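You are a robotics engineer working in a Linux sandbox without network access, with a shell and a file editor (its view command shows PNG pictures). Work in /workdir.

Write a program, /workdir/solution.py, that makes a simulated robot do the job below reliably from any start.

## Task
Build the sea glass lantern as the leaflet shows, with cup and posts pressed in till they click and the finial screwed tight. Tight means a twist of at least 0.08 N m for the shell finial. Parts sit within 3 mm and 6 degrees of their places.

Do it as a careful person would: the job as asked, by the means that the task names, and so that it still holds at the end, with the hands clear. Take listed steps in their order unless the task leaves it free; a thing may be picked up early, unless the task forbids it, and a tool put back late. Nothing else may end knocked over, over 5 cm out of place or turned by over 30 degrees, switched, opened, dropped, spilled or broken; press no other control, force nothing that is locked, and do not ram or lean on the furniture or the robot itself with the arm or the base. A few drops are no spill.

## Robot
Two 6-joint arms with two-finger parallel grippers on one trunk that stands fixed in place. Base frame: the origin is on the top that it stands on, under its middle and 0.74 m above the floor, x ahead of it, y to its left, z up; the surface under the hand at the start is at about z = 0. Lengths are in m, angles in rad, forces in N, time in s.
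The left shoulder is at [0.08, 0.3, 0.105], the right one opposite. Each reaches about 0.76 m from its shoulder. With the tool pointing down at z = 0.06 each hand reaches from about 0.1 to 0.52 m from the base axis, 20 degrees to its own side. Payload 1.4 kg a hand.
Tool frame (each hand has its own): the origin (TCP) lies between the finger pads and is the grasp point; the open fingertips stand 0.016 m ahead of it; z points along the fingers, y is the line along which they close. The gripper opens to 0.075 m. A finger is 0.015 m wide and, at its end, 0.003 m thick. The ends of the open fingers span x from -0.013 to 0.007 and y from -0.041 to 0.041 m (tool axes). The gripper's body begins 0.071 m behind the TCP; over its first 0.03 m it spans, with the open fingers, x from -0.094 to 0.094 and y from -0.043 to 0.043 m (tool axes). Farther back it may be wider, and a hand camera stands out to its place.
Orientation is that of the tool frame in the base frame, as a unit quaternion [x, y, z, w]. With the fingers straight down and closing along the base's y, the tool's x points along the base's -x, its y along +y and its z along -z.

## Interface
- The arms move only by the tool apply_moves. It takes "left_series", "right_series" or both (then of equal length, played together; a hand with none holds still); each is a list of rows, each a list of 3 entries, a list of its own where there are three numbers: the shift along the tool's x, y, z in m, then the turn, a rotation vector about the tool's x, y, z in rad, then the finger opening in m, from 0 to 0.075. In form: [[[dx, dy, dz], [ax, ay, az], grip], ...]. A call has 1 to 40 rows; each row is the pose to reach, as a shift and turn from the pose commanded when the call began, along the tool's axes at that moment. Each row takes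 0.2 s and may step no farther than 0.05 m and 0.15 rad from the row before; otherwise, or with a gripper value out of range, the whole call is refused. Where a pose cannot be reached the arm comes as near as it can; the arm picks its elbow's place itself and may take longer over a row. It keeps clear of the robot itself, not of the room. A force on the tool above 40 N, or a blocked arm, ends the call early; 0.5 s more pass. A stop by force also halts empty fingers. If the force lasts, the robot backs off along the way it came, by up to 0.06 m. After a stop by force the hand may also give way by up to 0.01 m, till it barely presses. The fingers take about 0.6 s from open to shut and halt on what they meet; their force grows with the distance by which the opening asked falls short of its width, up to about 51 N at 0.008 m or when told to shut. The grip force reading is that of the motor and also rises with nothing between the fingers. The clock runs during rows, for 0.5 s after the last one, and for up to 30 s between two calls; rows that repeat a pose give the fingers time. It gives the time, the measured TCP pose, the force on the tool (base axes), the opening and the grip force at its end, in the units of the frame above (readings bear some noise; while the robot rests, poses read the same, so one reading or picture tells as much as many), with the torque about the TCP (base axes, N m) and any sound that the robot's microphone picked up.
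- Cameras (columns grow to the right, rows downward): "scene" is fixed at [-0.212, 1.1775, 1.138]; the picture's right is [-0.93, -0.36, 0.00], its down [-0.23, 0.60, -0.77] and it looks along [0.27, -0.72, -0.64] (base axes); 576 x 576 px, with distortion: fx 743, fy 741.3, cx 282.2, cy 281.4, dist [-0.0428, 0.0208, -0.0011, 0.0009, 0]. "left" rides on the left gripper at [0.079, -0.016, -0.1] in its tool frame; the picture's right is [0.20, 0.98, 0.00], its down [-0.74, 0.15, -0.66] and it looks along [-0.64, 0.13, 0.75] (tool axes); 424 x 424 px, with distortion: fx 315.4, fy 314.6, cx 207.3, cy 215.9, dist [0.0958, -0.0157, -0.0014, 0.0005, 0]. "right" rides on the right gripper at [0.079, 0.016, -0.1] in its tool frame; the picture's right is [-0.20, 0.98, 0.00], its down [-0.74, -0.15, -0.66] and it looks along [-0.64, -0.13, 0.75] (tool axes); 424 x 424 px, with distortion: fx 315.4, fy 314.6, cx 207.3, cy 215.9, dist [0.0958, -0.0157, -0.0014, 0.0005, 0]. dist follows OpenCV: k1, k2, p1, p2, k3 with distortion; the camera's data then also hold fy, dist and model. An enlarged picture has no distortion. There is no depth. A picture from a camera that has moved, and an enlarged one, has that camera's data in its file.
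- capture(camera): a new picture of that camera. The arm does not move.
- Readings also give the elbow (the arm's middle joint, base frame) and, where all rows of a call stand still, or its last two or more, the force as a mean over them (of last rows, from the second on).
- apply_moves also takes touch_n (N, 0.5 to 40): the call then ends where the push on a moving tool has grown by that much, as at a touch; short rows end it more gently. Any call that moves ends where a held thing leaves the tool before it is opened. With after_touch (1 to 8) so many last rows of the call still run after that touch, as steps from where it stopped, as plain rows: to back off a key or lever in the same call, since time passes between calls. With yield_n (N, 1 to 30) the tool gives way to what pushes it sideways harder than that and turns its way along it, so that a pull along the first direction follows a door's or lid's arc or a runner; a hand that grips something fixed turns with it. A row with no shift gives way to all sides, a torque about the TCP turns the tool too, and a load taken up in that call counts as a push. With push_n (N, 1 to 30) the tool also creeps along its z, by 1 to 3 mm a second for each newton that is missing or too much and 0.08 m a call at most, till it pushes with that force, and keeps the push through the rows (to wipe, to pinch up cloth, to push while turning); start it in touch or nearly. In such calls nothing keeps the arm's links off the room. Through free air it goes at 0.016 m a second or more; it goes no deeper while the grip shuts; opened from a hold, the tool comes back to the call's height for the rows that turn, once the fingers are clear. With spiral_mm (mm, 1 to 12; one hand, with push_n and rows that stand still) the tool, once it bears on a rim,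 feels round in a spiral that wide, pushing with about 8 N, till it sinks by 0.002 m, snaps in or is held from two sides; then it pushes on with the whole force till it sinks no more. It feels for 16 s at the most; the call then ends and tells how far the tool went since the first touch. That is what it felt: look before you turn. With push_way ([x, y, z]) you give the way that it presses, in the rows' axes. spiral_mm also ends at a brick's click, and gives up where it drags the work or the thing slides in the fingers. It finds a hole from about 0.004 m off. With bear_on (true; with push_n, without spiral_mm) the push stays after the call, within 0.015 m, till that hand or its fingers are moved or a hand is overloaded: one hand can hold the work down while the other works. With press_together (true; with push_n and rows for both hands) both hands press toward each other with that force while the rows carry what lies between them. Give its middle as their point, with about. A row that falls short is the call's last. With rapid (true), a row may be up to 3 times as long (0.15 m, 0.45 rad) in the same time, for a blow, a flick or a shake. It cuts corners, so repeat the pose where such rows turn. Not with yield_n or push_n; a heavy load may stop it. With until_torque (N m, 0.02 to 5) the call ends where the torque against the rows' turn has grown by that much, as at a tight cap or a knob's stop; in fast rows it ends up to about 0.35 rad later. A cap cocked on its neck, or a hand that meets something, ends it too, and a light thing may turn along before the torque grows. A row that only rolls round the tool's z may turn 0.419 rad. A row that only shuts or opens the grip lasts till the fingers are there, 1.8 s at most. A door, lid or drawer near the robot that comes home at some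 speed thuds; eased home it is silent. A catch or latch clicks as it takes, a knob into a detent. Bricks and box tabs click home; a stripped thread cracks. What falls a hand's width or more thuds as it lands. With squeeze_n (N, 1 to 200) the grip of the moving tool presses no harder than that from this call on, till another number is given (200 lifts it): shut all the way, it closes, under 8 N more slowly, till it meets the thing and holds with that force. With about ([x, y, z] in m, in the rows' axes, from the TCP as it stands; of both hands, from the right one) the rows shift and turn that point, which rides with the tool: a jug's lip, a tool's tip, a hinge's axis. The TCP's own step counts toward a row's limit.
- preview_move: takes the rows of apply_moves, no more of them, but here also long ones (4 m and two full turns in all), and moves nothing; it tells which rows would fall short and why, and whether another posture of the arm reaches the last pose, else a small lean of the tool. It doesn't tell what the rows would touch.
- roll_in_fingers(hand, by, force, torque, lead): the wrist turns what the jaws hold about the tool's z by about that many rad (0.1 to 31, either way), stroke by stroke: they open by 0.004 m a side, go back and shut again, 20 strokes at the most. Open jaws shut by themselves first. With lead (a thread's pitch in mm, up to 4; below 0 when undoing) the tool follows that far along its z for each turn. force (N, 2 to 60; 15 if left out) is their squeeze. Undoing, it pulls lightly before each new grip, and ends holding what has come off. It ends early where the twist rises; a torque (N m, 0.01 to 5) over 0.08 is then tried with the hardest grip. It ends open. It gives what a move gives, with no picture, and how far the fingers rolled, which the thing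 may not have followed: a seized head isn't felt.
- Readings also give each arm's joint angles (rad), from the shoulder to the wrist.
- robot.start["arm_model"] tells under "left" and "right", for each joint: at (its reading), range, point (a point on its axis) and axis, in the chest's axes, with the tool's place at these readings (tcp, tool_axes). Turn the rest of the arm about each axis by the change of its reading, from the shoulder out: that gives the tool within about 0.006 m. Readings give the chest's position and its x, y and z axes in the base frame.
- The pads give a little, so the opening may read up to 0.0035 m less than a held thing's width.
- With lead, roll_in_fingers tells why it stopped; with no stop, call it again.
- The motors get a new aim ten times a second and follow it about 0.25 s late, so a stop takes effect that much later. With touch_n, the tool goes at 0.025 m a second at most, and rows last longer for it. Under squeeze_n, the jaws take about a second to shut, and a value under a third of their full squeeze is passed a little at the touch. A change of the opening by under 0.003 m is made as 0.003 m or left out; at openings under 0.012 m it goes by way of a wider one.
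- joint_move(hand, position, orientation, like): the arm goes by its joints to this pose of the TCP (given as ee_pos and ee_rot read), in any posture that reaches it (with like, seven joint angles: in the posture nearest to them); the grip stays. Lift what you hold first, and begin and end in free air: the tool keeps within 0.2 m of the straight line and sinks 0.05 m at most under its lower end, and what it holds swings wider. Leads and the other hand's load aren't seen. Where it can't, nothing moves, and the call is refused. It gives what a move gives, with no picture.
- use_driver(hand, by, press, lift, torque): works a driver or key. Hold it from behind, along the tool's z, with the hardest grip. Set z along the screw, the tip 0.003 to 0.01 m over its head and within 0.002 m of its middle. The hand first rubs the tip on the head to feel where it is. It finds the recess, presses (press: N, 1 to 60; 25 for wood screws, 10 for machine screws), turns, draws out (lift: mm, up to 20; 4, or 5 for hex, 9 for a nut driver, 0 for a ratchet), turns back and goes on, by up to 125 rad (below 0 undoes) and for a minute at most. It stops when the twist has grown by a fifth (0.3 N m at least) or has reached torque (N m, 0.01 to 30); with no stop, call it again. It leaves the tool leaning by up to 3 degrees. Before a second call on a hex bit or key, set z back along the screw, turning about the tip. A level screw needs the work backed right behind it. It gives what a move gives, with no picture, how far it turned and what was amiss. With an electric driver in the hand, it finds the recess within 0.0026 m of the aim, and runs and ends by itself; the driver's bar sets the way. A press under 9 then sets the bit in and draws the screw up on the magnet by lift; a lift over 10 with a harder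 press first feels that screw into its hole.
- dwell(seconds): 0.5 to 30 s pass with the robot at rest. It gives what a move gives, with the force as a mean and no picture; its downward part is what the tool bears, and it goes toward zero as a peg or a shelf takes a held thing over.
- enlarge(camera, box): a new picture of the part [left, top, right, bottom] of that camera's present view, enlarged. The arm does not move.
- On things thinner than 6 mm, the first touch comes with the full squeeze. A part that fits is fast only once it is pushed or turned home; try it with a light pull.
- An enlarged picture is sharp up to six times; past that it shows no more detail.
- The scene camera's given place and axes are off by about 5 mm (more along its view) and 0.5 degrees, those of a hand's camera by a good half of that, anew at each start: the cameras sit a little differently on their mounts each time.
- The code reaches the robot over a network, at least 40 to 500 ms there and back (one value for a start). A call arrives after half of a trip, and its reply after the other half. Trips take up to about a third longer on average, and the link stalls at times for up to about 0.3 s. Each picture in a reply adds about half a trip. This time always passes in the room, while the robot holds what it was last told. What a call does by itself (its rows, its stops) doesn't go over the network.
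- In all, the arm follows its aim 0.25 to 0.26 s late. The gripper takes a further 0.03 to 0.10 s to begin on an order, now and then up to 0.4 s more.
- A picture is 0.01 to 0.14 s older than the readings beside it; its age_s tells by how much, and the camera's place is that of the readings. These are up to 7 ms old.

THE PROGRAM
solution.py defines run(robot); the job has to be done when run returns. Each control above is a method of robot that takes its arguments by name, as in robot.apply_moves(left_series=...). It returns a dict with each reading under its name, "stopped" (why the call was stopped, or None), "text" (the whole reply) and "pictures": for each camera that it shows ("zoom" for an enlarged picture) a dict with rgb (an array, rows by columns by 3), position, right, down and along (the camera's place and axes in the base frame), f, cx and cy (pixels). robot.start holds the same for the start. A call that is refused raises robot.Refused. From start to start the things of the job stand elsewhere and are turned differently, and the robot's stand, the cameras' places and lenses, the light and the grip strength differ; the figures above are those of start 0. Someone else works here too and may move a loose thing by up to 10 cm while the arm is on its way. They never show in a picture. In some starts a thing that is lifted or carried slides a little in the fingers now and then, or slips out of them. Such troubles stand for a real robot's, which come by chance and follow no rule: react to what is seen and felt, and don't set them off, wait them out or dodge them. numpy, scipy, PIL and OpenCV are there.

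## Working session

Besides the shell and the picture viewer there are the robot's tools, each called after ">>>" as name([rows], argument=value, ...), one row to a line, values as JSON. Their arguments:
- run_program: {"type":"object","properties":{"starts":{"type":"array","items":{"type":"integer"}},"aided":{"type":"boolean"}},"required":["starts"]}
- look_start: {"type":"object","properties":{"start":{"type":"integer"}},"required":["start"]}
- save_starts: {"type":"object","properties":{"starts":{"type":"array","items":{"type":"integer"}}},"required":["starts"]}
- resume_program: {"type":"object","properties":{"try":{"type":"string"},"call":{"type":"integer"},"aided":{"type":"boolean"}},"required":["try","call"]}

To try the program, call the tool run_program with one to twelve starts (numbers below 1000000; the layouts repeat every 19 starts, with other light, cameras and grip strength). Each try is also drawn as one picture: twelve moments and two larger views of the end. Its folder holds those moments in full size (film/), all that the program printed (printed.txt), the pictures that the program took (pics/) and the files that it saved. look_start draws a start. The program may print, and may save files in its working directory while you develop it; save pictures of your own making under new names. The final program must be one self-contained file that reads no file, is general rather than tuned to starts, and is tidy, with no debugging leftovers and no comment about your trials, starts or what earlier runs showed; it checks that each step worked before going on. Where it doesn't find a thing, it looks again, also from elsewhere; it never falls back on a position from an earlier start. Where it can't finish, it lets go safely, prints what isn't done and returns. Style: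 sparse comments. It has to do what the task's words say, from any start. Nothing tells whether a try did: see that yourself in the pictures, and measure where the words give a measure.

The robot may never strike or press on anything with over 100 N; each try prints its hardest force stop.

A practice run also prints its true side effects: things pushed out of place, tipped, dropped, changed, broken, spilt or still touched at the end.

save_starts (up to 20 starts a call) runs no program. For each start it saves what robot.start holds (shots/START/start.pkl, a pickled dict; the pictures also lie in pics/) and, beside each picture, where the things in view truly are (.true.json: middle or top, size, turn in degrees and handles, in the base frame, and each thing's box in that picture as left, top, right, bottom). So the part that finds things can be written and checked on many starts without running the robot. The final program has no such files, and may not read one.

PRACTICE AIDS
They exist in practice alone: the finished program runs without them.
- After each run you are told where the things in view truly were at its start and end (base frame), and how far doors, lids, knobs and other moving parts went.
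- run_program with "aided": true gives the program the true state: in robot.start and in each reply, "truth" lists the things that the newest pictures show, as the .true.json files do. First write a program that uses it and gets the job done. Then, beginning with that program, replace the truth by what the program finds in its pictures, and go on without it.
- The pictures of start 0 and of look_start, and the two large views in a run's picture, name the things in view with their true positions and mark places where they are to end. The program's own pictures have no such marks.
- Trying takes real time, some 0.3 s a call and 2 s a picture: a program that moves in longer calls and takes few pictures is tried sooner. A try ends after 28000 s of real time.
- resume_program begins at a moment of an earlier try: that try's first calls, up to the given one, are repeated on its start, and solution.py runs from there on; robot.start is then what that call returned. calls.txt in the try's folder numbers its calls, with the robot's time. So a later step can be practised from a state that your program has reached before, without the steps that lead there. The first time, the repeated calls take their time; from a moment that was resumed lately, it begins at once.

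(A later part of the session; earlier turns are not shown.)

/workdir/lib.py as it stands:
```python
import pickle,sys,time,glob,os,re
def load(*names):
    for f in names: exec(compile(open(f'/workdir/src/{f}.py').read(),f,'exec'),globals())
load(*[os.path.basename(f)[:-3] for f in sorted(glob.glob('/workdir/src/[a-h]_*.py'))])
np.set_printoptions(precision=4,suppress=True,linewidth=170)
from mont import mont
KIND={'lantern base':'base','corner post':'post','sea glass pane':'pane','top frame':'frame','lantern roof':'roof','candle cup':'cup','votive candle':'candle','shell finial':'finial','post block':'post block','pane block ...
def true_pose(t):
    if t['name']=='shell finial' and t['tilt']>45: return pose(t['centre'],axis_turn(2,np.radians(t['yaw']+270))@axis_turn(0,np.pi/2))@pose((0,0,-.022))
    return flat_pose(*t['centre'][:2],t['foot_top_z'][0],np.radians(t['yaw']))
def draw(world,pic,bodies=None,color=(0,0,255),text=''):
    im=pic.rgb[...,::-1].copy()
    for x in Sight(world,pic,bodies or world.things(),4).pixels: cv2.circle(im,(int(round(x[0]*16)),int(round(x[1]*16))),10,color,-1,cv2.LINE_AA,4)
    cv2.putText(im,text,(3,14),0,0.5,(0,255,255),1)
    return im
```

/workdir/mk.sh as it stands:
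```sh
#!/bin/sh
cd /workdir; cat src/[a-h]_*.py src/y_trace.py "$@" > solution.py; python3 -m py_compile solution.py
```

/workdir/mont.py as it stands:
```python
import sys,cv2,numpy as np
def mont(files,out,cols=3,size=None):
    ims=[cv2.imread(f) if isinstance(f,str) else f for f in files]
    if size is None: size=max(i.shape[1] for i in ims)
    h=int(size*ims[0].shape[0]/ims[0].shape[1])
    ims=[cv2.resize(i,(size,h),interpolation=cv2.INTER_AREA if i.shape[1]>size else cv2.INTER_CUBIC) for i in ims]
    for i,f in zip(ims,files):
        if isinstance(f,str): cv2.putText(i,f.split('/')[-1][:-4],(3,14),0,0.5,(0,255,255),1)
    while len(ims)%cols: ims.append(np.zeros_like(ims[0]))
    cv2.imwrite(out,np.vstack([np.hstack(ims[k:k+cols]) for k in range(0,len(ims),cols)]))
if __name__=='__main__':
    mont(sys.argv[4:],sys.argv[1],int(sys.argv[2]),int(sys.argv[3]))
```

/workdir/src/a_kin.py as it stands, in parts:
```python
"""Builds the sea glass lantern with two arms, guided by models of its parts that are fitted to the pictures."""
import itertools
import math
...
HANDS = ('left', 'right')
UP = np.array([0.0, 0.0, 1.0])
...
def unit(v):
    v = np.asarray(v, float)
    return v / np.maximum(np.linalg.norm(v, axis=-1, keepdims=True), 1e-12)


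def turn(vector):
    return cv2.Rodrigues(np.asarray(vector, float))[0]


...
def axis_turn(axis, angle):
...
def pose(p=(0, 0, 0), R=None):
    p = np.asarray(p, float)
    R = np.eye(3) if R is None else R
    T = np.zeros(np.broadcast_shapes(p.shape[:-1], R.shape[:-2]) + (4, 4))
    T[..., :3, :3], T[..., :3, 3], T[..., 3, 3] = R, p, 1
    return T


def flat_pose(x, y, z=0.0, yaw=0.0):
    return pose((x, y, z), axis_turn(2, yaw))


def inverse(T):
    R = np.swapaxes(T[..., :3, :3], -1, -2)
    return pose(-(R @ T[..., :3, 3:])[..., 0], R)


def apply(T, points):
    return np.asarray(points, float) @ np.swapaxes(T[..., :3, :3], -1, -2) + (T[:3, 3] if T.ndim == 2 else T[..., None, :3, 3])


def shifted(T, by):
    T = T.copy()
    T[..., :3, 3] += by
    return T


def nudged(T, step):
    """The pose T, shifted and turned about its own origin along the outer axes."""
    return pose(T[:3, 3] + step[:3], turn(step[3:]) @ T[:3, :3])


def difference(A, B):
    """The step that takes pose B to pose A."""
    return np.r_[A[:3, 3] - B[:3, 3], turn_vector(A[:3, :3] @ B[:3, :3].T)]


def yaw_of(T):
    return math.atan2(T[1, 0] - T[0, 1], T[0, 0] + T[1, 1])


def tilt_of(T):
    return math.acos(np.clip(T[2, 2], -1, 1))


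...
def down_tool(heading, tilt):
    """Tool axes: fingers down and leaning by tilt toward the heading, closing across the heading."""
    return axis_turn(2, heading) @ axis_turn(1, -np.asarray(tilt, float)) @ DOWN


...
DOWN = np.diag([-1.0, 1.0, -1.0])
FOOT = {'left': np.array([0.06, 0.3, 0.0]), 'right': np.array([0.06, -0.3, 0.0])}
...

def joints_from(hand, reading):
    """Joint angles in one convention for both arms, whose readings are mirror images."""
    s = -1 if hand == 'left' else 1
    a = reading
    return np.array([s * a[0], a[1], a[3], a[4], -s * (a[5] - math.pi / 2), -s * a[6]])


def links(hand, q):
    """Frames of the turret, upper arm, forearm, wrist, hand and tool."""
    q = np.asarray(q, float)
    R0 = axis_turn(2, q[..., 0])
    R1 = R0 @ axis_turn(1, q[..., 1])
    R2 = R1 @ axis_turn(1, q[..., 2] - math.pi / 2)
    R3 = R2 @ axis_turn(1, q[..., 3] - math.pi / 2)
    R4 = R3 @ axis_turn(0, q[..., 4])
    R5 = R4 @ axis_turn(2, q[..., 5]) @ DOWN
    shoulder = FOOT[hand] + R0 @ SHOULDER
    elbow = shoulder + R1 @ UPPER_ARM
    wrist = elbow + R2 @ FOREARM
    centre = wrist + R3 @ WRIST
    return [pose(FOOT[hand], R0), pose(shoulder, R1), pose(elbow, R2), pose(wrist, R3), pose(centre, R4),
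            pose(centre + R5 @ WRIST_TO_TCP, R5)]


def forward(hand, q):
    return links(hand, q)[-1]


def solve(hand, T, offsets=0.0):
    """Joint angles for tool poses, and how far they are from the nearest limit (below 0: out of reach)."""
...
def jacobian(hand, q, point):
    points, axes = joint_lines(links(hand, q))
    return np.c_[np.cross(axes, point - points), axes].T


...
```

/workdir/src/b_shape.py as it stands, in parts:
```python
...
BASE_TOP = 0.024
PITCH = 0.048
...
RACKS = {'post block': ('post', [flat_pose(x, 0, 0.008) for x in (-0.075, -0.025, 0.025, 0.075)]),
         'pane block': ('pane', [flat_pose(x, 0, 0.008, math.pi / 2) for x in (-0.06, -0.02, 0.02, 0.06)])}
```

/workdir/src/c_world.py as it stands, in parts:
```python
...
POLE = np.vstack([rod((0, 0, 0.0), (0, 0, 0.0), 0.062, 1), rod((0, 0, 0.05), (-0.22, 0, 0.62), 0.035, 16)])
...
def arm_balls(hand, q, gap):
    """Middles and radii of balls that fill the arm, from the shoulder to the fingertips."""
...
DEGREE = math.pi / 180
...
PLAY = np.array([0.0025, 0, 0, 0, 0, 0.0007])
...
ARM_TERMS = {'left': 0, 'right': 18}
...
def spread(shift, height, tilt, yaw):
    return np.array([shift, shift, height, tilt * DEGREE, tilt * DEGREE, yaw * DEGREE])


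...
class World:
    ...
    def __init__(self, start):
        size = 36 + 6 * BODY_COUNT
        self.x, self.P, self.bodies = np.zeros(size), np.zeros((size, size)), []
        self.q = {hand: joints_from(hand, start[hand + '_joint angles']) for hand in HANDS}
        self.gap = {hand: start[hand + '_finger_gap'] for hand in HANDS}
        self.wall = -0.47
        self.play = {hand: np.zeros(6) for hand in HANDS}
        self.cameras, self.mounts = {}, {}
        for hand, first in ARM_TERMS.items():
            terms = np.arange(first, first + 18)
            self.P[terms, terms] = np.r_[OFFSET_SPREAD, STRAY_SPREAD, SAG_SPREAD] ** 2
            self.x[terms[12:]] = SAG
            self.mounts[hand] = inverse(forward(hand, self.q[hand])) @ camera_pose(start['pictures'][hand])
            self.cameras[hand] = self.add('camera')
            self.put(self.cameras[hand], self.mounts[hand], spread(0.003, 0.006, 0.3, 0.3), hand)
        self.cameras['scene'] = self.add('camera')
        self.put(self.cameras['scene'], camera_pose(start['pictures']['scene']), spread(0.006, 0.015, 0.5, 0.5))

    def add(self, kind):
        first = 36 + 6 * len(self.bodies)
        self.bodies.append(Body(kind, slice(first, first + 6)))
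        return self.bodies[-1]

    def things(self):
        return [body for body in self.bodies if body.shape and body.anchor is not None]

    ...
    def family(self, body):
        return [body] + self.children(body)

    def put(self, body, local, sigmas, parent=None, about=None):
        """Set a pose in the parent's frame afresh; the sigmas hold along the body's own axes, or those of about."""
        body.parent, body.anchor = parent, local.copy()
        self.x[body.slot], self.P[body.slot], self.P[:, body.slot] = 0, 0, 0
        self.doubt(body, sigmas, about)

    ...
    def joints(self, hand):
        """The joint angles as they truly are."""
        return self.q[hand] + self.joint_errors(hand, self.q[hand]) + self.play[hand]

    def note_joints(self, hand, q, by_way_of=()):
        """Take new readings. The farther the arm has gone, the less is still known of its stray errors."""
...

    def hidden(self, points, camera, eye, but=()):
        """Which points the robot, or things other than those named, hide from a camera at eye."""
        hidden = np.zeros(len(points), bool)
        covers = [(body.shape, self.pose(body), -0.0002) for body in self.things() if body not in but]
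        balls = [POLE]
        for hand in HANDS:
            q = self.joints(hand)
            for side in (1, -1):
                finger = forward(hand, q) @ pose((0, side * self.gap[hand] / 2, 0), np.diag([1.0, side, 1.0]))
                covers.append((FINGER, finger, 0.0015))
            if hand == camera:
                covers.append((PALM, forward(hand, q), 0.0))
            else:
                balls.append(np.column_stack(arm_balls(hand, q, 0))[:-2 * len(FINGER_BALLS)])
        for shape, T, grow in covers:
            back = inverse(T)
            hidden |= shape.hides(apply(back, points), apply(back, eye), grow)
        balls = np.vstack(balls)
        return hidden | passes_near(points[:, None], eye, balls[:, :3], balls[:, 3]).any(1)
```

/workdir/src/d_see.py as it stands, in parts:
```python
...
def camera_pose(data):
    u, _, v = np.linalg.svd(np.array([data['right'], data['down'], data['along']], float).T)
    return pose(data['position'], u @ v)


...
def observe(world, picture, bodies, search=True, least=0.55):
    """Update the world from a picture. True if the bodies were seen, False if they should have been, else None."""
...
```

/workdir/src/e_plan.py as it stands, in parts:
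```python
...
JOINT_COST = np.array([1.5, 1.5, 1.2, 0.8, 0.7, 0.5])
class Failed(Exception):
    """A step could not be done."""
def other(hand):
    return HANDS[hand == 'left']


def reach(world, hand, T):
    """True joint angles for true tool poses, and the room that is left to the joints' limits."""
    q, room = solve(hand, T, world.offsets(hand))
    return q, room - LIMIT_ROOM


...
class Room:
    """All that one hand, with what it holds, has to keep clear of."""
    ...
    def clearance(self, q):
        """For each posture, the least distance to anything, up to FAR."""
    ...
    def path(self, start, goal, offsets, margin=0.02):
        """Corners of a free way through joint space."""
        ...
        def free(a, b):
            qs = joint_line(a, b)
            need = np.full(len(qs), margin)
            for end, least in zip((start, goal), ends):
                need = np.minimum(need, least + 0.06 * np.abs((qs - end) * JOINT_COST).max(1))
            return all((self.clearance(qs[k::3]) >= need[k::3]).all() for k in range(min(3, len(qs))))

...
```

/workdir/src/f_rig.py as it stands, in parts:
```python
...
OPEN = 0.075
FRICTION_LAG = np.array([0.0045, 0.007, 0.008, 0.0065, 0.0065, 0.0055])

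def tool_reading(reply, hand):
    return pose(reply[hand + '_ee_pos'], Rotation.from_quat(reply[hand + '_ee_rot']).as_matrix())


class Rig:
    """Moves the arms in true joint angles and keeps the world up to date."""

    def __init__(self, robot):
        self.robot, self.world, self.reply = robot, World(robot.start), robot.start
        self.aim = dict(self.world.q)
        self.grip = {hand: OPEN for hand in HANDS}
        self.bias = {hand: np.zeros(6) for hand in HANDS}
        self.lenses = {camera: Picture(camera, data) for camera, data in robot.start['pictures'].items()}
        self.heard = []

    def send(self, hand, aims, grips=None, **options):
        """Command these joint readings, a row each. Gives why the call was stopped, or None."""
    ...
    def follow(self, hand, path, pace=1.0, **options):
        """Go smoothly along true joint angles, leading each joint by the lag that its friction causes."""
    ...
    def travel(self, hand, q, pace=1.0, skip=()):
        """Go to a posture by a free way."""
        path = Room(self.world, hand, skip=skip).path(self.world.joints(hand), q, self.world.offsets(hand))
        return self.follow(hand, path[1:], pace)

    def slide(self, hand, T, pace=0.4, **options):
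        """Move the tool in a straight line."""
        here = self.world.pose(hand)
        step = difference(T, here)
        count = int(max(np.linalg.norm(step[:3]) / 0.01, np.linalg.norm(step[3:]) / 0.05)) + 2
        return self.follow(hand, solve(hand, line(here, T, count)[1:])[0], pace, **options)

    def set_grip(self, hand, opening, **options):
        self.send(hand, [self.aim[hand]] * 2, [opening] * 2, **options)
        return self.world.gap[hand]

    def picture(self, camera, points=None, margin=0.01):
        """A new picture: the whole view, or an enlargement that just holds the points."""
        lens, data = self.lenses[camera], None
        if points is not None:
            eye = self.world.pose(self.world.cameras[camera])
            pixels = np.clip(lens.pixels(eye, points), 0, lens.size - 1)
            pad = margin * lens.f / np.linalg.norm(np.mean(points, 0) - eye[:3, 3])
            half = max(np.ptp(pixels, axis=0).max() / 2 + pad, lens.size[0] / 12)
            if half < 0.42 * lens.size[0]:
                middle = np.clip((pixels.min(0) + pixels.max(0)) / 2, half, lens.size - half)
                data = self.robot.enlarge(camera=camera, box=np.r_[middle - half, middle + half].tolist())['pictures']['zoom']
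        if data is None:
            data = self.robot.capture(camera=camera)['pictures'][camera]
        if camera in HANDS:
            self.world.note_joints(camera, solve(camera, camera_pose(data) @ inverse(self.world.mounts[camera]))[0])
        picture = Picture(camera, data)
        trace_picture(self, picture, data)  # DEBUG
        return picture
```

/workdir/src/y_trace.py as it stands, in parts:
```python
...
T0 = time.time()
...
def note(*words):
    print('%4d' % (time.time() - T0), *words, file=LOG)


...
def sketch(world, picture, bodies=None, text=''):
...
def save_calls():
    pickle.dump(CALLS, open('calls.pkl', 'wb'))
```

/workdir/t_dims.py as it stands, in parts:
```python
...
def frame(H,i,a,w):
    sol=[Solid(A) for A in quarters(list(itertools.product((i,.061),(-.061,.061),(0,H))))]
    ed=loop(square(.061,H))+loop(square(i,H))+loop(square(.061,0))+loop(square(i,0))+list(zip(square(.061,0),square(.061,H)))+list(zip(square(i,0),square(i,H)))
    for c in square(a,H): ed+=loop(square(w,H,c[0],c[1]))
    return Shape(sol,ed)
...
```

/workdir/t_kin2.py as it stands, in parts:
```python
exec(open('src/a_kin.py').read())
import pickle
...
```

```bash
cd /workdir; cut -c1-260 runs/008_start3/log.txt | head -42; cat > t_a.py <<'E'
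exec(open('lib.py').read())
C=pickle.load(open('runs/008_start3/calls.pkl','rb'))
for c in C[5:26]: print(((c['aim']-C[5]['aim'])*1000).round(0),((c['q']-C[5]['aim'])*1000).round(0),round(c['clock'],1))
E
python3 t_a.py
```

```text
   6 clock: 10.2
left_ee_pos: [0.2803, 0.4003, 0.2428]
left_ee_rot: [-0.19, 0.934, 0.062, 0.295]
left_force: [1.5, -0.3, 2.8]
left_ft_torque: [0.0, 0.05, 0.06]
left_finger_gap: 0.075
left_grasp_force: 0.1
left_joint angles: [-0.433, -0.403, 0.0, 1.733, 1.199, 1.555, -0.028]
left_elbow: [-0.016, 0.265, 0.3481]
right_ee_pos: [0.2803, -0.4007, 0.2431]
right_ee_rot: [0.189, 0.934, -0.061, 0.298]
right_force: [2.1, 0.6, 2.3]
right_ft_torque: [-0.03, 0.0, -0.04]
right_finger_gap: 0.075
right_grasp_force: 0.0
right_joint angles: [-0.436, -0.407, 0.0, 1.735, 1.196, 1.553, -0.03]
right_elbow: [-0.017, -0.264, 0.347]
right joints allow a turn about the tool's z of: [2.269, -2.094]
chest position: [-0.0001, 0.0001, 0.1048]
chest axes: [[1.0, 0.0, 0.0], [0.0, 1.0, 0.0], [0.0, 0.0, 1.0]]
  12 rest [ 0.54 -0.59 -0.72] [ 0.54 -0.59 -0.82] [ 0.8   0.21 -0.93]
  20 rest [ 1.3  -0.51 -0.82] [ 1.24 -0.68 -0.72] [ 1.22 -0.01 -1.28]
  26 rest [-0.85  0.35 -1.15] [-0.75  0.35 -1.25] [-1.05  1.02 -1.71]
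  30 rest [-0.28 -0.63  0.83] [-0.28 -0.53  0.73] [0.01 0.25 0.39]
  34 rest [ 0.4   0.22 -0.57] [ 0.4   0.22 -0.57] [ 0.42  0.85 -1.13]
  42 rest [1.32 0.77 1.27] [1.32 0.77 1.27] [1.32 1.46 0.77]
  48 rest [0.51 0.14 0.12] [0.41 0.53 0.12] [ 0.3   0.85 -0.38]
  52 rest [ 0.99  0.39 -2.71] [ 0.45  0.08 -2.81] [ 0.3   0.9  -3.37]
 175 rest [-0.93  0.41 -0.32] [-0.93  0.41 -0.32] [-1.69  0.11 -0.32]
 184 rest [1.19 0.94 1.58] [1.49 0.64 1.58] [0.63 1.   1.51]
 190 rest [-0.47 -0.26 -0.96] [-0.47 -0.26 -1.06] [-1.22 -0.28 -1.24]
 194 rest [ 0.21  0.23 -0.37] [ 0.09 -0.06 -0.47] [-0.77 -0.22 -0.45]
 198 rest [ 0.6   0.74 -0.23] [ 0.6   0.74 -0.13] [-0.38  0.79 -0.12]
 206 rest [-0.64  0.08 -0.49] [-0.69 -0.05 -0.59] [-1.02 -0.02 -0.76]
 212 rest [0.48 1.05 0.77] [0.23 0.93 0.67] [-0.59  0.85  0.34]
 216 rest [ 0.03  0.53 -2.4 ] [ 0.11  0.49 -2.4 ] [-0.63  0.56 -2.57]
[0. 0. 0. 0. 0. 0.] [ -1.  -4. -10.   7.  -8.   0.] 15.0
[ -9.   0.   0.  13.  -1. -10.] [ -7.  -3. -11.  10.  -4.  -3.] 16.2
[  0.   0.   0.   0. -14. -10.] [-4. -2. -6.  4. -8. -3.] 17.5
[  0.   0.   0.   0. -14. -10.] [-4. -2. -6.  4. -8. -3.] 19.0
[-1. -6.  3. -4. -8. -7.] [ -6.  -5.  -1.   1. -10.  -5.] 23.3
[ 1. -7.  5. -6. -7. -7.] [  1. -10.   7.  -7. -10.  -8.] 27.0
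[-1. -4.  2. -3. -5. -6.] [-2. -1.  1. -4. -4. -2.] 30.6
[-1. -4.  2. -3. -5. -6.] [-1. -2.  2. -5. -6. -3.] 32.1
[ 3. -2. 23. -6.  2.  3.] [ -3. -13.  22. -17.  -2.  -1.] 35.1
[ 3.  2. 17. -1.  1.  2.] [  6.  -8.  12. -10. -11.  -7.] 37.7
[-3.  1. 20. -1.  6.  7.] [ -7. -10.  20. -12.   1.   2.] 40.2
[-3.  1. 20. -1.  6.  7.] [ -7. -10.  20. -12.   1.   2.] 41.6
[-3.  1. 20. -1. 15.  7.] [-7. -5. 16. -7.  5.  3.] 43.5
[-3.  1. 20. -1. 14.  7.] [-6. -5. 17. -8.  5.  3.] 44.8
[-3.  1. 20. -2. 14.  7.] [-6. -5. 17. -8.  5.  3.] 46.0
[-3.  1. 20. -2. 14.  7.] [-6. -6. 18. -9.  5.  3.] 47.5
[-16.   2.   7.  -1.  15.  13.] [-9. -3. 15. -8.  5.  9.] 49.3
[-16. -12.   7.  -1.  15.   2.] [-11.  -7.  18.  -8.   8.   3.] 50.6
[-16.   2.   7.  -1.  15.  13.] [-12.  -6.  19. -10.  10.   9.] 51.9
[-16.   2.   7.  -1.  15.  13.] [-12.  -6.  19. -10.  10.   9.] 53.3
[-11.  -8.  18.  -7.  11.  10.] [-10.  -8.  23. -11.   9.  11.] 57.5
```

```bash
cd /workdir
python3 - <<'E'
s=open('src/f_rig.py').read()
s=s.replace("""        if camera in HANDS:
            self.world.note_joints(camera, solve(camera, camera_pose(data) @ inverse(self.world.mounts[camera]))[0])
""","")
s=s.replace('''    def set_grip(self''','''    def nudge(self, hand, T, centre, within=0.0005, tries=3):
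        """Correct small misses of the tool pose by the readings; the miss counts at the centre, in the tool's frame."""
        goal = solve(hand, T)[0]
        for _ in range(tries):
            miss = goal - self.world.joints(hand)
            off = apply(T, centre) - apply(self.world.pose(hand), centre)
            if np.linalg.norm(off * (1, 1, 0.4)) < within:
                break
            aim = self.world.q[hand] + miss + np.sign(miss) * FRICTION_LAG + self.bias[hand] + self.world.play[hand] + np.sign(miss) * PLAY
            self.send(hand, [np.where(np.abs(miss) > 0.001, aim, self.aim[hand])] * 2)

    def set_grip(self''')
s=s.replace("self.aim = dict(self.world.q)","self.aim = {hand: solve(hand, tool_reading(robot.start, hand))[0] for hand in HANDS}")
open('src/f_rig.py','w').write(s)
s=open('src/c_world.py').read()
s=s.replace("self.q = {hand: joints_from(hand, start[hand + '_joint angles']) for hand in HANDS}","self.q = {hand: solve(hand, tool_reading(start, hand))[0] for hand in HANDS}")
s=s.replace("self.cameras, self.mounts = {}, {}","self.cameras = {}")
s=s.replace("self.mounts[hand] = inverse(forward(hand, self.q[hand]))","mount = inverse(forward(hand, self.q[hand]))").replace("self.mounts[hand]","mount")
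s=s.replace('''    def hidden(self, points, camera, eye, but=()):''','''    def hidden(self, points, camera, eye, but=(), hands=HANDS):''')
s=s.replace("""        balls = [POLE]
        for hand in HANDS:""","""        balls = [POLE]
        for hand in hands:""")
open('src/c_world.py','w').write(s)
s=open('src/f_rig.py').read()
s=s.replace("self.aim = {hand: solve(hand, tool_reading(robot.start, hand))[0] for hand in HANDS}","self.aim = dict(self.world.q)")
i=s.index('def tool_reading'); j=s.index('class Rig'); tr=s[i:j]; s=s[:i]+s[j:]
open('src/f_rig.py','w').write(s)
s=open('src/a_kin.py').read()
i=s.index('def joints_from'); j=s.index('def links'); s=s[:i]+tr+s[j:]
open('src/a_kin.py','w').write(s)
E
cat >> src/e_plan.py <<'E'


# ---------------------------------------------------------------- where to look from

def looking_along(direction, roll):
    z = unit(direction)
    x = unit(np.cross((0.01, 1.0, 0.02), z))
    return np.stack([x, np.cross(z, x), z], -1) @ axis_turn(2, roll)


def vantages(world, hand, target, distances, heights, random, count=4000):
    """Postures and camera places from which the target shows in the part of the picture that the fingers leave free."""
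    azimuth, height = random.uniform(-math.pi, math.pi, count), random.uniform(*heights, count) * DEGREE
    away = np.c_[np.cos(azimuth) * np.cos(height), np.sin(azimuth) * np.cos(height), np.sin(height)]
    ray = np.c_[random.uniform(-0.2, 0.2, count), random.uniform(-0.42, -0.25, count), np.ones(count)]
    R = looking_along(-away, random.uniform(-math.pi, math.pi, count)) @ np.swapaxes(looking_along(ray, 0.0), 1, 2)
    eyes = target + away * random.uniform(*distances, (count, 1))
    q, room = reach(world, hand, pose(eyes, R) @ inverse(world.local(world.cameras[hand])))
    return q[room > 0.06], eyes[room > 0.06]


# ---------------------------------------------------------------- grasps

STANDOFF = 0.065
Grasp = collections.namedtuple('Grasp', 'hand tool opening goal postures')


def pinch(heading, tilt, point, tips=None):
    """A tool pose at a point; with tips, at the height where the fingers' lowest corner lies at that level."""
    z = point[2] if tips is None else tips + 0.016 * math.cos(tilt) + 0.007 * abs(math.sin(tilt))
    return pose((point[0], point[1], z), down_tool(heading, tilt))


def grasps_of(kind):
    """Tool poses in the thing's frame, each with what it costs."""
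    sides, around = np.arange(4) * math.pi / 2, np.arange(24) * math.pi / 12
    tilts = np.arange(0, 46, 5) * DEGREE
    if kind == 'post':
        return [(pinch(h, t, (0, 0, z)), t + 8 * abs(z - 0.097)) for h in sides for t in tilts for z in (0.097, 0.085)]
    if kind == 'pane':
        return [(pinch(h, t, (0, 0, z)), t + 8 * abs(z - 0.082)) for h in sides[::2] for t in tilts + 0.2 for z in (0.088, 0.082, 0.074, 0.066)]
    if kind == 'frame':
        return [(flat_pose(0, 0, 0, side) @ pinch(h, t, (0, 0.0501), 0.001), t) for side in sides for h in sides[::2] for t in tilts]
    if kind == 'base':
        return [(flat_pose(0, 0, 0, side) @ pinch(h, 0, (x, 0.0643), 0.013), 0) for side in sides for h in sides[::2] for x in (-PITCH, PITCH)]
    if kind == 'roof':
        return [(pinch(h, t, (-0.01 * math.sin(t) * math.cos(h), -0.01 * math.sin(t) * math.sin(h)), 0.032), t) for h in sides for t in tilts]
    if kind == 'finial':
        return [(pinch(h, t, (0, 0, 0.016)) @ pose((0, 0, -0.008)), abs(t - 0.9)) for h in around for t in np.arange(20, 131, 5) * DEGREE]
    tips = {'cup': 0.005, 'candle': 0.019}[kind]
    return [(pinch(h, t, (-0.007 * math.sin(t) * math.cos(h), -0.007 * math.sin(t) * math.sin(h)), tips), t) for h in around for t in tilts]


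# Width between the fingers, opening on the way, squeeze, and how far it is lifted at the start and held over its goal.
Handling = collections.namedtuple('Handling', 'width opening squeeze lift hover')
HANDLING = {'base': Handling(0.0115, 0.026, 200, 0.0, 0.0), 'cup': Handling(0.047, 0.072, 30, 0.03, 0.025),
            'candle': Handling(0.04, 0.068, 15, 0.03, 0.03), 'post': Handling(0.02, 0.036, 200, 0.032, 0.028),
            'pane': Handling(0.003, 0.022, 200, 0.03, 0.112), 'frame': Handling(0.022, 0.042, 200, 0.03, 0.022),
            'roof': Handling(0.034, 0.058, 200, 0.03, 0.025), 'finial': Handling(0.028, 0.046, 25, 0.03, 0.02)}


def backed_off(T, by=STANDOFF):
    return T @ pose((0, 0, -by))


def variants(shape, T):
    """The poses in which a shape looks the same as in T."""
    return T @ pose(R=axis_turn(2, np.arange(0, 2 * math.pi - 0.01, shape.period or math.pi / 12)))


def stations(T, rise):
    """Tool poses at a grasp or release: backed off, there, and lifted."""
    return np.stack([backed_off(T), T, shifted(T, rise * UP)], -3)


def comfort(q, room):
    """The cost of postures: near limits, or with a wrist that is turned far."""
    return np.where(room.min(-1) > 0, 3 * np.maximum(0.12 - room.min(-1), 0) + 0.1 * (q[..., 1, 4:] ** 2).sum(-1), np.inf)


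def plan_grasp(world, body, goals, hands=HANDS, start=None, hover=None):
    """The best way to take the body from where it is and to leave it at one of the goals, or None."""
    handling, held = HANDLING[body.kind], body.parent in HANDS
    start = world.pose(body) if start is None else start
    tools, costs = ([inverse(world.local(body))], [0]) if held else zip(*grasps_of(body.kind))
    tools, options, found = np.array(tools), [], {}
    for hand in [body.parent] if held else hands:
        picks, room = reach(world, hand, stations(start @ tools, handling.lift))
        cost = np.zeros(1) if held else costs + comfort(picks, room)
        good = np.flatnonzero(np.isfinite(cost))
        places, room = reach(world, hand, stations(goals @ tools[good, None], handling.hover if hover is None else hover))
        cost = cost[good, None] + comfort(places, room)
        options += [(cost[i, j], hand, good[i], j, picks[good[i]], places[i, j]) for i, j in np.argwhere(np.isfinite(cost))]
    rooms = {hand: Room(world, hand, handling.opening, [body], ()) for hand in HANDS}

    def tightness(key, hand, q):
        if key not in found:
            clear = rooms[hand].clearance(np.vstack([np.linspace(q[0], q[1], 4), q[2]])).min()
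            found[key] = np.inf if clear < (0.0015 if body.kind != 'base' else -0.009) else 60 * max(0.006 - clear, 0)
        return found[key]

    best, best_cost = None, np.inf
    for cost, hand, i, j, pick, place in sorted(options, key=lambda option: option[0]):
        if cost >= best_cost or len(found) > 400:
            break
        cost += 0 if held else tightness((hand, i), hand, pick)
        cost += tightness((hand, i, j), hand, place) if cost < best_cost else 0
        if cost < best_cost:
            best, best_cost = Grasp(hand, tools[i], handling.opening, j, place if held else pick), cost
    return best
E
sed -i 's/^import itertools/import collections\nimport itertools/' src/a_kin.py
cat > src/h_work.py <<'E'


# ---------------------------------------------------------------- handling things

LANDMARKS = ('base', 'roof', 'frame', 'pane block', 'post block')
SEATED = spread(0.0003, 0.0003, 0.4, 1.0)


class Worker:
    """Looks at things, takes them and sets them down."""

    def __init__(self, robot):
        self.rig = Rig(robot)
        self.world, self.random = self.rig.world, np.random.default_rng(0)

    def known(self, kind):
        return [body for body in self.world.things() if body.kind == kind]

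    def corners(self, bodies):
        return np.vstack([apply(self.world.pose(body), body.shape.corners) for body in bodies])

    def see(self, picture, bodies):
        seen = observe(self.world, picture, bodies)
        if seen is not None:  # DEBUG
            note('   see', picture.number, picture.camera, '%s %.2f n%d s%.0f' % self.world.last, 'OK' if seen else 'NO')  # DEBUG
        return seen

    def see_landmarks(self, picture, but=()):
        return [self.see(picture, self.world.family(body)) for kind in LANDMARKS for body in self.known(kind)
                if body.parent is None and body not in but]

    def park(self, hand):
        self.rig.travel(hand, solve(hand, pose(FOOT[hand] + (0.2, 0, 0.27), down_tool(0, 0.75)))[0])

    def make_way(self, hand, postures):
        """Send the other arm home if it is near these postures."""
        balls, radii = arm_balls(hand, np.asarray(postures), OPEN)
        mine = np.c_[balls.reshape(-1, 3), np.tile(radii, len(balls))]
        if Room(self.world, other(hand), skip=self.world.things(), balls=mine[mine[:, 3] > 0.01]).clearance(self.world.joints(other(hand)))[0] < 0.02:
            self.park(other(hand))

    def go(self, hand, q, later=()):
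        self.make_way(hand, [q, *later])
        try:
            cut = self.rig.travel(hand, q)
        except Failed:
            self.park(other(hand))
            cut = self.rig.travel(hand, q)
        if cut:
            raise Failed(f'the {hand} arm was stopped on its way: {cut}')

    def watch(self, hand, points, cost, distances=(0.2, 0.36), heights=(15, 70), balls=None, but=()):
        """Bring a camera to a place that shows the points well; cost rates postures and places."""
        world = self.world
        q, eyes = vantages(world, hand, np.mean(points, 0), distances, heights, self.random)
        costs = cost(q, eyes) + 0.1 * np.linalg.norm((q - world.joints(hand)) * JOINT_COST, axis=1)
        order = np.argsort(costs)[:150]
        order = order[Room(world, hand, balls=balls).clearance(q[order]) > 0.025][:25] if len(order) else order
        hidden = [world.hidden(points, hand, eyes[k], but, [other(hand)]).mean() for k in order]
        for k in order[np.argsort(costs[order] + 3 * np.array(hidden))][:3]:
            try:
                return not self.rig.travel(hand, q[k])
            except Failed:
                continue
        return False

    def calibrate(self, hand, views):
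        """Look at the large things from those postures in which the arm's errors are least known."""
        world = self.world
        terms = np.arange(6) + ARM_TERMS[hand]
        visited = [world.joints(hand)]
        for k in range(views):
            near = sorted((body for kind in LANDMARKS[:3] for body in self.known(kind)),
                          key=lambda body: (body.kind != 'base', np.linalg.norm(world.pose(body)[:3, 3] - FOOT[hand])))
            body = near[k % 3 == 2 and len(near) > 1]
            def novelty(q, eyes):
                return -np.linalg.norm(q[:, None] - visited, axis=2).min(1) + 2 * np.linalg.norm(eyes - world.pose(body)[:3, 3], axis=1)
            if self.watch(hand, self.corners([body]), novelty, (0.22, 0.42), (30, 85), but=[body]):
                visited.append(world.joints(hand))
                before = world.pose(hand)  # DEBUG
                picture = self.rig.picture(hand)
                self.see_landmarks(picture)
                note('calibrate', hand, difference(world.pose(hand), before) * 1000)  # DEBUG
                sketch(world, picture)  # DEBUG

    def look(self, camera, *groups, points=None, margin=0.012):
        """Take a picture of groups of bodies and fit each group in turn."""
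        points = self.corners(sum(groups, [])) if points is None else points
        picture = self.rig.picture(camera, points, margin)
        seen = [self.see(picture, group) for group in groups]
        sketch(self.world, picture, text=str(seen))  # DEBUG
        return seen

    def group_of(self, body):
        return self.world.family(body.parent if isinstance(body.parent, Body) else body)

    def take(self, body, grasp):
        """Go to the body, look again, grip it and lift it. False if it was not where it had been, or was not caught."""
        world, rig, hand, handling = self.world, self.rig, grasp.hand, HANDLING[body.kind]
        note('take', body, hand, 'tilt %.0f' % (tilt_of(world.pose(body) @ grasp.tool @ pose(R=DOWN)) / DEGREE), grasp.postures[1])  # DEBUG
        rig.grip[hand] = grasp.opening
        self.go(hand, grasp.postures[0], grasp.postures)
        for back in (STANDOFF, 0.03):
            if back < STANDOFF:
                rig.slide(hand, backed_off(world.pose(body) @ grasp.tool, back))
            if not self.look(hand, self.group_of(body), points=self.corners([body]), margin=0.02)[0] and back == STANDOFF:
                return False
        rig.slide(hand, world.pose(body) @ grasp.tool, 0.3)
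        rig.nudge(hand, world.pose(body) @ grasp.tool, np.zeros(3), 0.0008, 2)
        miss = difference(inverse(grasp.tool) @ inverse(world.pose(body)) @ world.pose(hand), np.eye(4))
        gap = rig.set_grip(hand, 0.0, squeeze_n=handling.squeeze)
        note('   miss', miss * 1000, 'gap %.1f' % (gap * 1000), rig.reply[hand + '_grasp_force'])  # DEBUG
        local = inverse(grasp.tool @ nudged(np.eye(4), miss * (1, 0, 1, 0, 1, 0)))
        world.put(body, local, np.array([0.0012, 0.0005, 0.0012, 0.012, 0.03, 0.012]), hand, np.eye(4))
        if handling.lift:
            rig.slide(hand, shifted(world.pose(hand), handling.lift * UP), 0.25)
        return True

    def release(self, hand, body, parent, local, sigmas, opening=None):
        rig = self.rig
        rig.set_grip(hand, opening or HANDLING[body.kind].opening)
        self.world.put(body, local, sigmas, parent)
        rig.slide(hand, backed_off(self.world.pose(hand)))
E
cat > src/x_seed.py <<'E'
KIND={'lantern base':'base','corner post':'post','sea glass pane':'pane','top frame':'frame','lantern roof':'roof','candle cup':'cup','votive candle':'candle','shell finial':'finial','post block':'post block','pane block':'pane block'}
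def true_pose(t):
    if t['name']=='shell finial' and t['tilt']>45: return pose(t['centre'],axis_turn(2,np.radians(t['yaw']+270))@axis_turn(0,np.pi/2))@pose((0,0,-.022))
    return flat_pose(*t['centre'][:2],t['foot_top_z'][0],np.radians(t['yaw']))
def seed(k,robot):
    w=k.world; rig=k.rig
    for h in HANDS:
        rig.slide(h,shifted(w.pose(h),[-0.04,0,0.035]))
        rig.follow(h,[solve(h,pose(FOOT[h]+(0.2,0,0.27),down_tool(0,0.75)))[0]])
    truth=list(robot.start['truth'])+list(robot.capture(camera='scene')['truth'])
    for t in truth:
        kind=KIND.get(t['name'])
        if kind in(None,'post','pane') or k.known(kind): continue
        b=w.add(kind); T=true_pose(t); w.put(b,T,spread(.004,.0002,.1,1.5),about=flat_pose(*T[:3,3]))
        if kind in RACKS:
            for L in RACKS[kind][1]: w.put(w.add(RACKS[kind][0]),L,spread(.0003,.0002,.2,.3),b)
    w.put(w.add('leaflet'),flat_pose(0.61,-0.045),spread(.05,0,0,10))
    w.wall=-0.5
    for h in HANDS: k.calibrate(h,9); k.park(h)
E
cat > src/x_one.py <<'E'
def run(robot):
    k=Worker(robot); w=k.world; rig=k.rig
    try:
        seed(k,robot)
        base=k.known('base')[0]; T0=w.pose(base)
        goal=nudged(T0,np.r_[0,0.0,0,0,0,0.7])
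        g=plan_grasp(w,base,goal[None]); k.take(base,g); h=g.hand
        q0=w.q[h]
        for s in np.linspace(0,1,5)[1:]:
            rig.slide(h,nudged(T0,np.r_[0.06*s*np.sign(0.3-T0[0,3]),0.0,0,0,0,0.7*s])@g.tool,0.3); note('F',rig.reply[h+'_force'],rig.reply[h+'_ft_torque'],(rig.aim[h]-w.q[h])*1000,w.gap[h])
        T=w.pose(base); k.release(h,base,None,flat_pose(*T[:2,3],0,yaw_of(T)),spread(.01,.0002,.1,8))
        k.look(h,[base]); note('base off',difference(w.pose(base),T)*1000)
        # press on the base with shut fingers
        for tilt in (0,0.5):
            rig.grip[h]=0; P=apply(w.pose(base),[0.02,0.02,BASE_TOP]); hd=math.atan2(*(P-FOOT[h])[1::-1])+0.6*tilt*np.sign(FOOT[h][1])*2
            T=pinch(hd,tilt,P,BASE_TOP); k.go(h,solve(h,shifted(T,0.04*UP))[0]); rig.slide(h,shifted(T,0.001*UP))
            for d in (0.004,0.008,0.012,0.016,0.02,0.026,0.032):
                rig.send(h,[solve(h,shifted(forward(h,w.q[h]) if d==0.004 else forward(h,rig.aim[h]),-0.005*UP))[0]]*4); r=rig.reply
                note('press',tilt,r[h+'_force'],r[h+'_ft_torque'],(rig.aim[h]-w.q[h])*1000,jacobian(h,w.q[h],forward(h,w.q[h])[:3,3]).T@np.r_[r[h+'_force'],r[h+'_ft_torque']],difference(w.pose(h),T)*1000)
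            rig.slide(h,shifted(T,0.04*UP))
        k.park(h)
        # undersides
        for kind in ('cup','post','pane','roof','frame'):
            b=k.known(kind)[0]; T0=w.pose(b); parent,local=b.parent,w.local(b)
            g=plan_grasp(w,b,T0[None],hover=0.03)
            if not g or not k.take(b,g): note('no',kind); continue
            h=g.hand; s=np.sign(FOOT[h][1]); qa=w.joints(h); Ta=w.pose(h)
            k.look(h,[b])
            k.go(h,solve(h,pose([0.3,0.08*s,0.3],down_tool(-0.8*s,1.0)))[0])
            foot=w.pose(b)[:3,3]; down=-w.pose(b)[:3,2]
            for rep in range(2):
                k.watch(other(h),np.array([foot+0.003*down]),lambda q,e:3*abs(unit(e-foot)@down-(0.75,0.15)[rep]),heights=(-50,60))
                k.look(other(h),[b],points=apply(w.pose(b),b.shape.corners[b.shape.corners[:,2]<0.02]))
            k.park(other(h)); k.go(h,qa); rig.slide(h,T0@g.tool,0.25); k.release(h,b,parent,local,spread(.002,.0003,.3,2)); k.park(h)
    finally: save_calls()
E
./mk.sh src/x_seed.py src/x_one.py
```

```text
(no output)
```

>>> run_program(starts=[4], aided=true)

```text
start 4: the program ran to its end; ended at 415 s after 185 calls; force stops 0; side effects: none; picture: runs/009_start4/film.png
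truly, at the start (base frame, m): lantern base middle [0.259, -0.081, 0.017], turned -131.0 degrees; sea glass pane middle [0.442, -0.192, 0.057], turned -1.0 degrees; sea glass pane middle [0.44, -0.272, 0.057], turned -1.0 degrees; sea glass pane middle [0.441, -0.232, 0.057], turned -1.0 degrees; sea glass pane middle [0.439, -0.312, 0.057], turned -1.0 degrees; votive candle middle [0.241, 0.094, 0.025], turned -68.0 degrees; top frame middle [0.218, 0.315, 0.006], turned -3.0 degrees; lantern roof middle [0.282, -0.287, 0.03], turned -2.0 degrees; corner post middle [0.407, 0.208, 0.07], turned -83.0 degrees; corner post middle [0.412, 0.158, 0.07], turned -83.0 degrees; corner post middle [0.418, 0.109, 0.07], turned -83.0 degrees; corner post middle [0.424, 0.059, 0.07], turned -83.0 degrees; candle cup middle [0.442, -0.044, 0.012], turned 89.0 degrees; shell finial middle [0.475, -0.465, 0.014], turned -96.0 degrees; pane block middle [0.44, -0.252, 0.013], turned -91.0 degrees; post block middle [0.415, 0.134, 0.014], turned -83.0 degrees
truly, at the end (base frame, m): lantern base middle [0.286, -0.09, 0.017], turned -99.0 degrees; sea glass pane middle [0.442, -0.19, 0.057], turned -1.0 degrees; sea glass pane middle [0.44, -0.272, 0.057], turned -1.0 degrees; sea glass pane middle [0.441, -0.232, 0.057], turned -1.0 degrees; sea glass pane middle [0.439, -0.312, 0.057], turned -1.0 degrees; votive candle middle [0.241, 0.094, 0.025], turned -68.0 degrees; top frame middle [0.218, 0.314, 0.006], turned -3.0 degrees; lantern roof middle [0.284, -0.286, 0.03], turned -2.0 degrees; corner post middle [0.406, 0.208, 0.07], turned -83.0 degrees; corner post middle [0.412, 0.158, 0.07], turned -83.0 degrees; corner post middle [0.418, 0.109, 0.07], turned -83.0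 degrees; corner post middle [0.424, 0.059, 0.07], turned -83.0 degrees; candle cup middle [0.44, -0.046, 0.012], turned 88.0 degrees; shell finial middle [0.475, -0.465, 0.014], turned -96.0 degrees; pane block middle [0.44, -0.252, 0.013], turned -91.0 degrees; post block middle [0.415, 0.134, 0.014], turned -83.0 degrees
```

```bash
cd /workdir && grep -v "see .* OK" runs/009_start4/log.txt | cut -c1-220; tail -1 runs/009_start4/log.txt; ls runs/009_start4/s*.jpg | wc -l; cat > sv.py <<'E'
import sys,glob
from mont import mont
run=glob.glob('runs/'+sys.argv[1])[0]
idx=[]
for a in sys.argv[4:]:
    if '-' in a: x,y=a.split('-'); idx+=range(int(x),int(y)+1)
    else: idx.append(int(a))
import cv2,os
mont([cv2.imread(f'{run}/s{i:03d}.jpg') for i in idx if os.path.exists(f'{run}/s{i:03d}.jpg')],'pics/v.png',int(sys.argv[2]),int(sys.argv[3]))
E
python3 sv.py 009_start4 6 300 18-47
```

```text
   9 calibrate left [ -4.96  -1.3   10.8  -41.76 -13.75  -3.93]
  13 calibrate left [ 4.02  0.89 -0.96 -0.58 13.65  8.45]
  17 calibrate left [-0.61  0.12 -0.77  4.15 -2.36 -2.35]
  23 calibrate left [  1.59  -0.85   0.88  -6.16  -5.44 -10.06]
  28 calibrate left [-0.4   0.56 -1.07  2.54 -0.8  -1.7 ]
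  33 calibrate left [0.31 0.47 1.49 2.38 4.07 0.47]
  36 calibrate left [ 0.77  0.31  0.13 -1.47  2.79  1.36]
  40 calibrate left [-0.47 -0.07 -0.03  0.94 -1.49 -2.4 ]
  44 calibrate left [ 0.18 -1.79 -0.37 -6.62  3.04 -3.04]
  55 calibrate right [  2.85  -2.97  -2.02  23.1   10.51 -22.29]
  63 calibrate right [-1.38  1.52  2.22  4.79 -6.29 15.33]
  67 calibrate right [  1.99  -0.56   2.13  -6.03 -27.95   5.24]
  74 calibrate right [-0.28  0.98  5.45  7.86 -9.67  1.52]
  77 calibrate right [ 1.05  0.92 -0.41  3.47 -5.16 -3.19]
  81 calibrate right [ 1.51  0.12  0.78  2.13 -9.04 -5.27]
  84 calibrate right [  1.62  -0.22   0.94  -1.29 -11.49   0.46]
  87 calibrate right [  1.65  -0.7    1.8    1.55 -10.57  -1.16]
  91 calibrate right [ 0.56  0.33  2.78  1.18 -9.34 -5.12]
  93 take base right tilt 0 [ 0.99  0.52  1.55  1.07 -0.   -0.15]
 101    miss [-1.3  -0.39 -5.89  1.54 -7.29  0.26] gap 11.3 57.6
 104 F [0.8, 3.2, 6.3] [-0.05, 0.08, -0.83] [  8.16  15.19  19.1  -21.13 -10.25  88.06] 0.0116
 107 F [-0.2, 2.8, 3.4] [-0.09, 0.19, -0.79] [  0.6    6.99  12.06 -29.44 -40.25  97.03] 0.0116
 111 F [-2.6, 4.5, 4.3] [-0.16, 0.1, -0.81] [ -9.19  11.84   5.37 -34.54 -66.39 104.23] 0.0116
 114 F [-5.1, 3.4, 3.1] [-0.31, -0.01, -0.75] [-14.17   6.54   9.38 -62.67 -79.2  108.89] 0.0116
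 118 base off [ -2.16  -1.64   3.74   2.45 -84.98 -39.74]
 121 press 0 [-0.8, -0.6, 0.4] [0.0, 0.0, 0.0] [-0.22  4.21  6.08 -3.96  0.01  0.2 ] [ 0.   -0.05  0.23  0.26  0.   -0.  ] [ 1.28  1.83 -0.38  7.53 -6.33 -2.34]
 122 press 0 [3.0, 0.7, 5.5] [-0.07, 0.08, -0.01] [ -0.79  10.71  16.96 -16.93  -0.62   0.76] [-0.41 -1.67 -1.87 -0.34 -0.23  0.05] [ 1.79  2.39 -0.77 10.72 -9.46 -2.89]
 124 press 0 [3.0, 2.8, 8.8] [-0.05, 0.07, -0.01] [  0.4   16.2   29.36 -34.81  -0.63  -0.43] [ 0.11 -2.73 -2.96 -0.54  0.05 -0.02] [ 1.83  2.42 -0.97 10.74 -9.45 -2.89]
 125 press 0 [2.2, 2.7, 10.5] [-0.07, 0.1, 0.0] [  1.25  28.3   34.26 -45.49  -0.63   0.59] [ 0.25 -3.15 -3.06 -0.28  0.12 -0.03] [  1.8    2.4   -1.03  14.63 -14.54  -2.88]
 126 press 0 [2.5, 2.7, 12.5] [-0.08, 0.1, -0.04] [ -0.64  38.67  41.16 -58.96   0.66  -0.11] [ 0.15 -3.74 -3.55 -0.27  0.07 -0.06] [  1.84   2.16  -1.11  15.96 -18.38  -2.89]
 127 press 0 [1.9, 2.3, 15.9] [-0.13, 0.1, -0.01] [ -0.16  44.92  52.32 -76.38   0.67   1.96] [ 0.2  -4.65 -3.99  0.07  0.03 -0.03] [  1.87   2.25  -1.41  15.95 -18.37  -4.09]
 128 press 0 [2.8, 1.7, 19.0] [-0.09, 0.12, 0.01] [  0.32  54.82  58.57 -89.99  -0.6    1.49] [-0.1  -5.58 -4.74  0.09 -0.09  0.04] [  1.57   2.28  -1.78  18.53 -19.63  -4.08]
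 133 press 0.5 [-0.1, -0.5, 1.9] [0.01, -0.02, 0.0] [-0.    6.65  9.41 -9.62 -0.92 -3.02] [-0.1  -0.55 -0.45 -0.04 -0.11  0.02] [ 1.79  1.12  1.93  7.5  -5.83 -5.14]
 134 press 0.5 [-0.8, 0.7, 4.7] [-0.01, 0.01, -0.01] [  0.09   7.35  21.61 -22.79  -0.54  -1.07] [ 0.31 -1.34 -1.34 -0.25  0.05 -0.03] [ 2.58  1.74 -0.07  7.3  -5.84 -5.85]
 135 press 0.5 [-1.2, 0.6, 9.3] [-0.01, 0.14, -0.06] [  0.01  16.46  33.21 -42.01  -2.48  -2.9 ] [ 0.32 -2.56 -2.5  -0.35  0.02 -0.08] [ 2.39  1.98 -0.26  9.42 -5.76 -4.71]
 136 press 0.5 [-2.6, -0.4, 13.8] [-0.05, 0.14, -0.03] [ -1.5   26.9   42.33 -58.76   0.43  -2.48] [ 0.36 -3.73 -3.26 -0.21 -0.1   0.01] [ 2.67  1.58 -0.55  9.34 -9.64 -5.86]
 138 press 0.5 [-4.7, -1.1, 16.8] [-0.03, 0.23, -0.06] [ -2.09  40.33  48.61 -72.5    0.15  -2.9 ] [ 0.56 -4.42 -3.46  0.1   0.01 -0.01] [  2.67   1.65  -0.74  13.54 -13.9   -5.75]
 139 press 0.5 [-5.3, -2.4, 21.0] [-0.01, 0.21, -0.05] [ -2.64  56.15  52.11 -84.21   1.01  -3.89] [ 0.36 -5.58 -4.35  0.08 -0.21  0.05] [  2.67   1.4   -0.91  17.6  -20.12  -5.23]
 141 press 0.5 [-6.5, -3.0, 24.3] [-0.04, 0.25, -0.01] [ -3.08  66.92  57.9  -98.97   1.91  -6.02] [ 0.47 -6.4  -4.86  0.2  -0.23  0.12] [  2.54   0.99  -2.1   17.17 -22.08  -3.73]
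 144 take cup right tilt 10 [ 0.59  0.8   1.1   1.07 -0.01 -0.08]
 153    miss [-0.22 -1.13  0.79  0.11 -0.17  1.53] gap 46.2 27.9
 182 take post left tilt 15 [-0.26  0.28  1.57  1.05  0.09  0.36]
 188    miss [-0.72 -0.1  -1.45  1.93 -4.36 -1.15] gap 19.2 57.1
 225 take pane right tilt 11 [ 0.26  0.48  1.35  1.12 -0.06 -0.29]
 234    miss [-0.83  0.83 -0.3  -3.45 -3.24  2.19] gap 2.2 56.9
 273 take roof right tilt 0 [ 0.05  0.03  2.1   1.    0.   -0.08]
 280    miss [-1.06  0.74  0.16  1.24 -0.45 -3.57] gap 33.5 57.1
 312 take frame left tilt 0 [ 0.29 -0.1   2.37  0.88  0.   -0.35]
 318    miss [-0.01  0.57  0.64 -0.53 -1.67  0.87] gap 21.1 56.8
 335    see 45 right frame 0.98 n321 s1 OK
46
```

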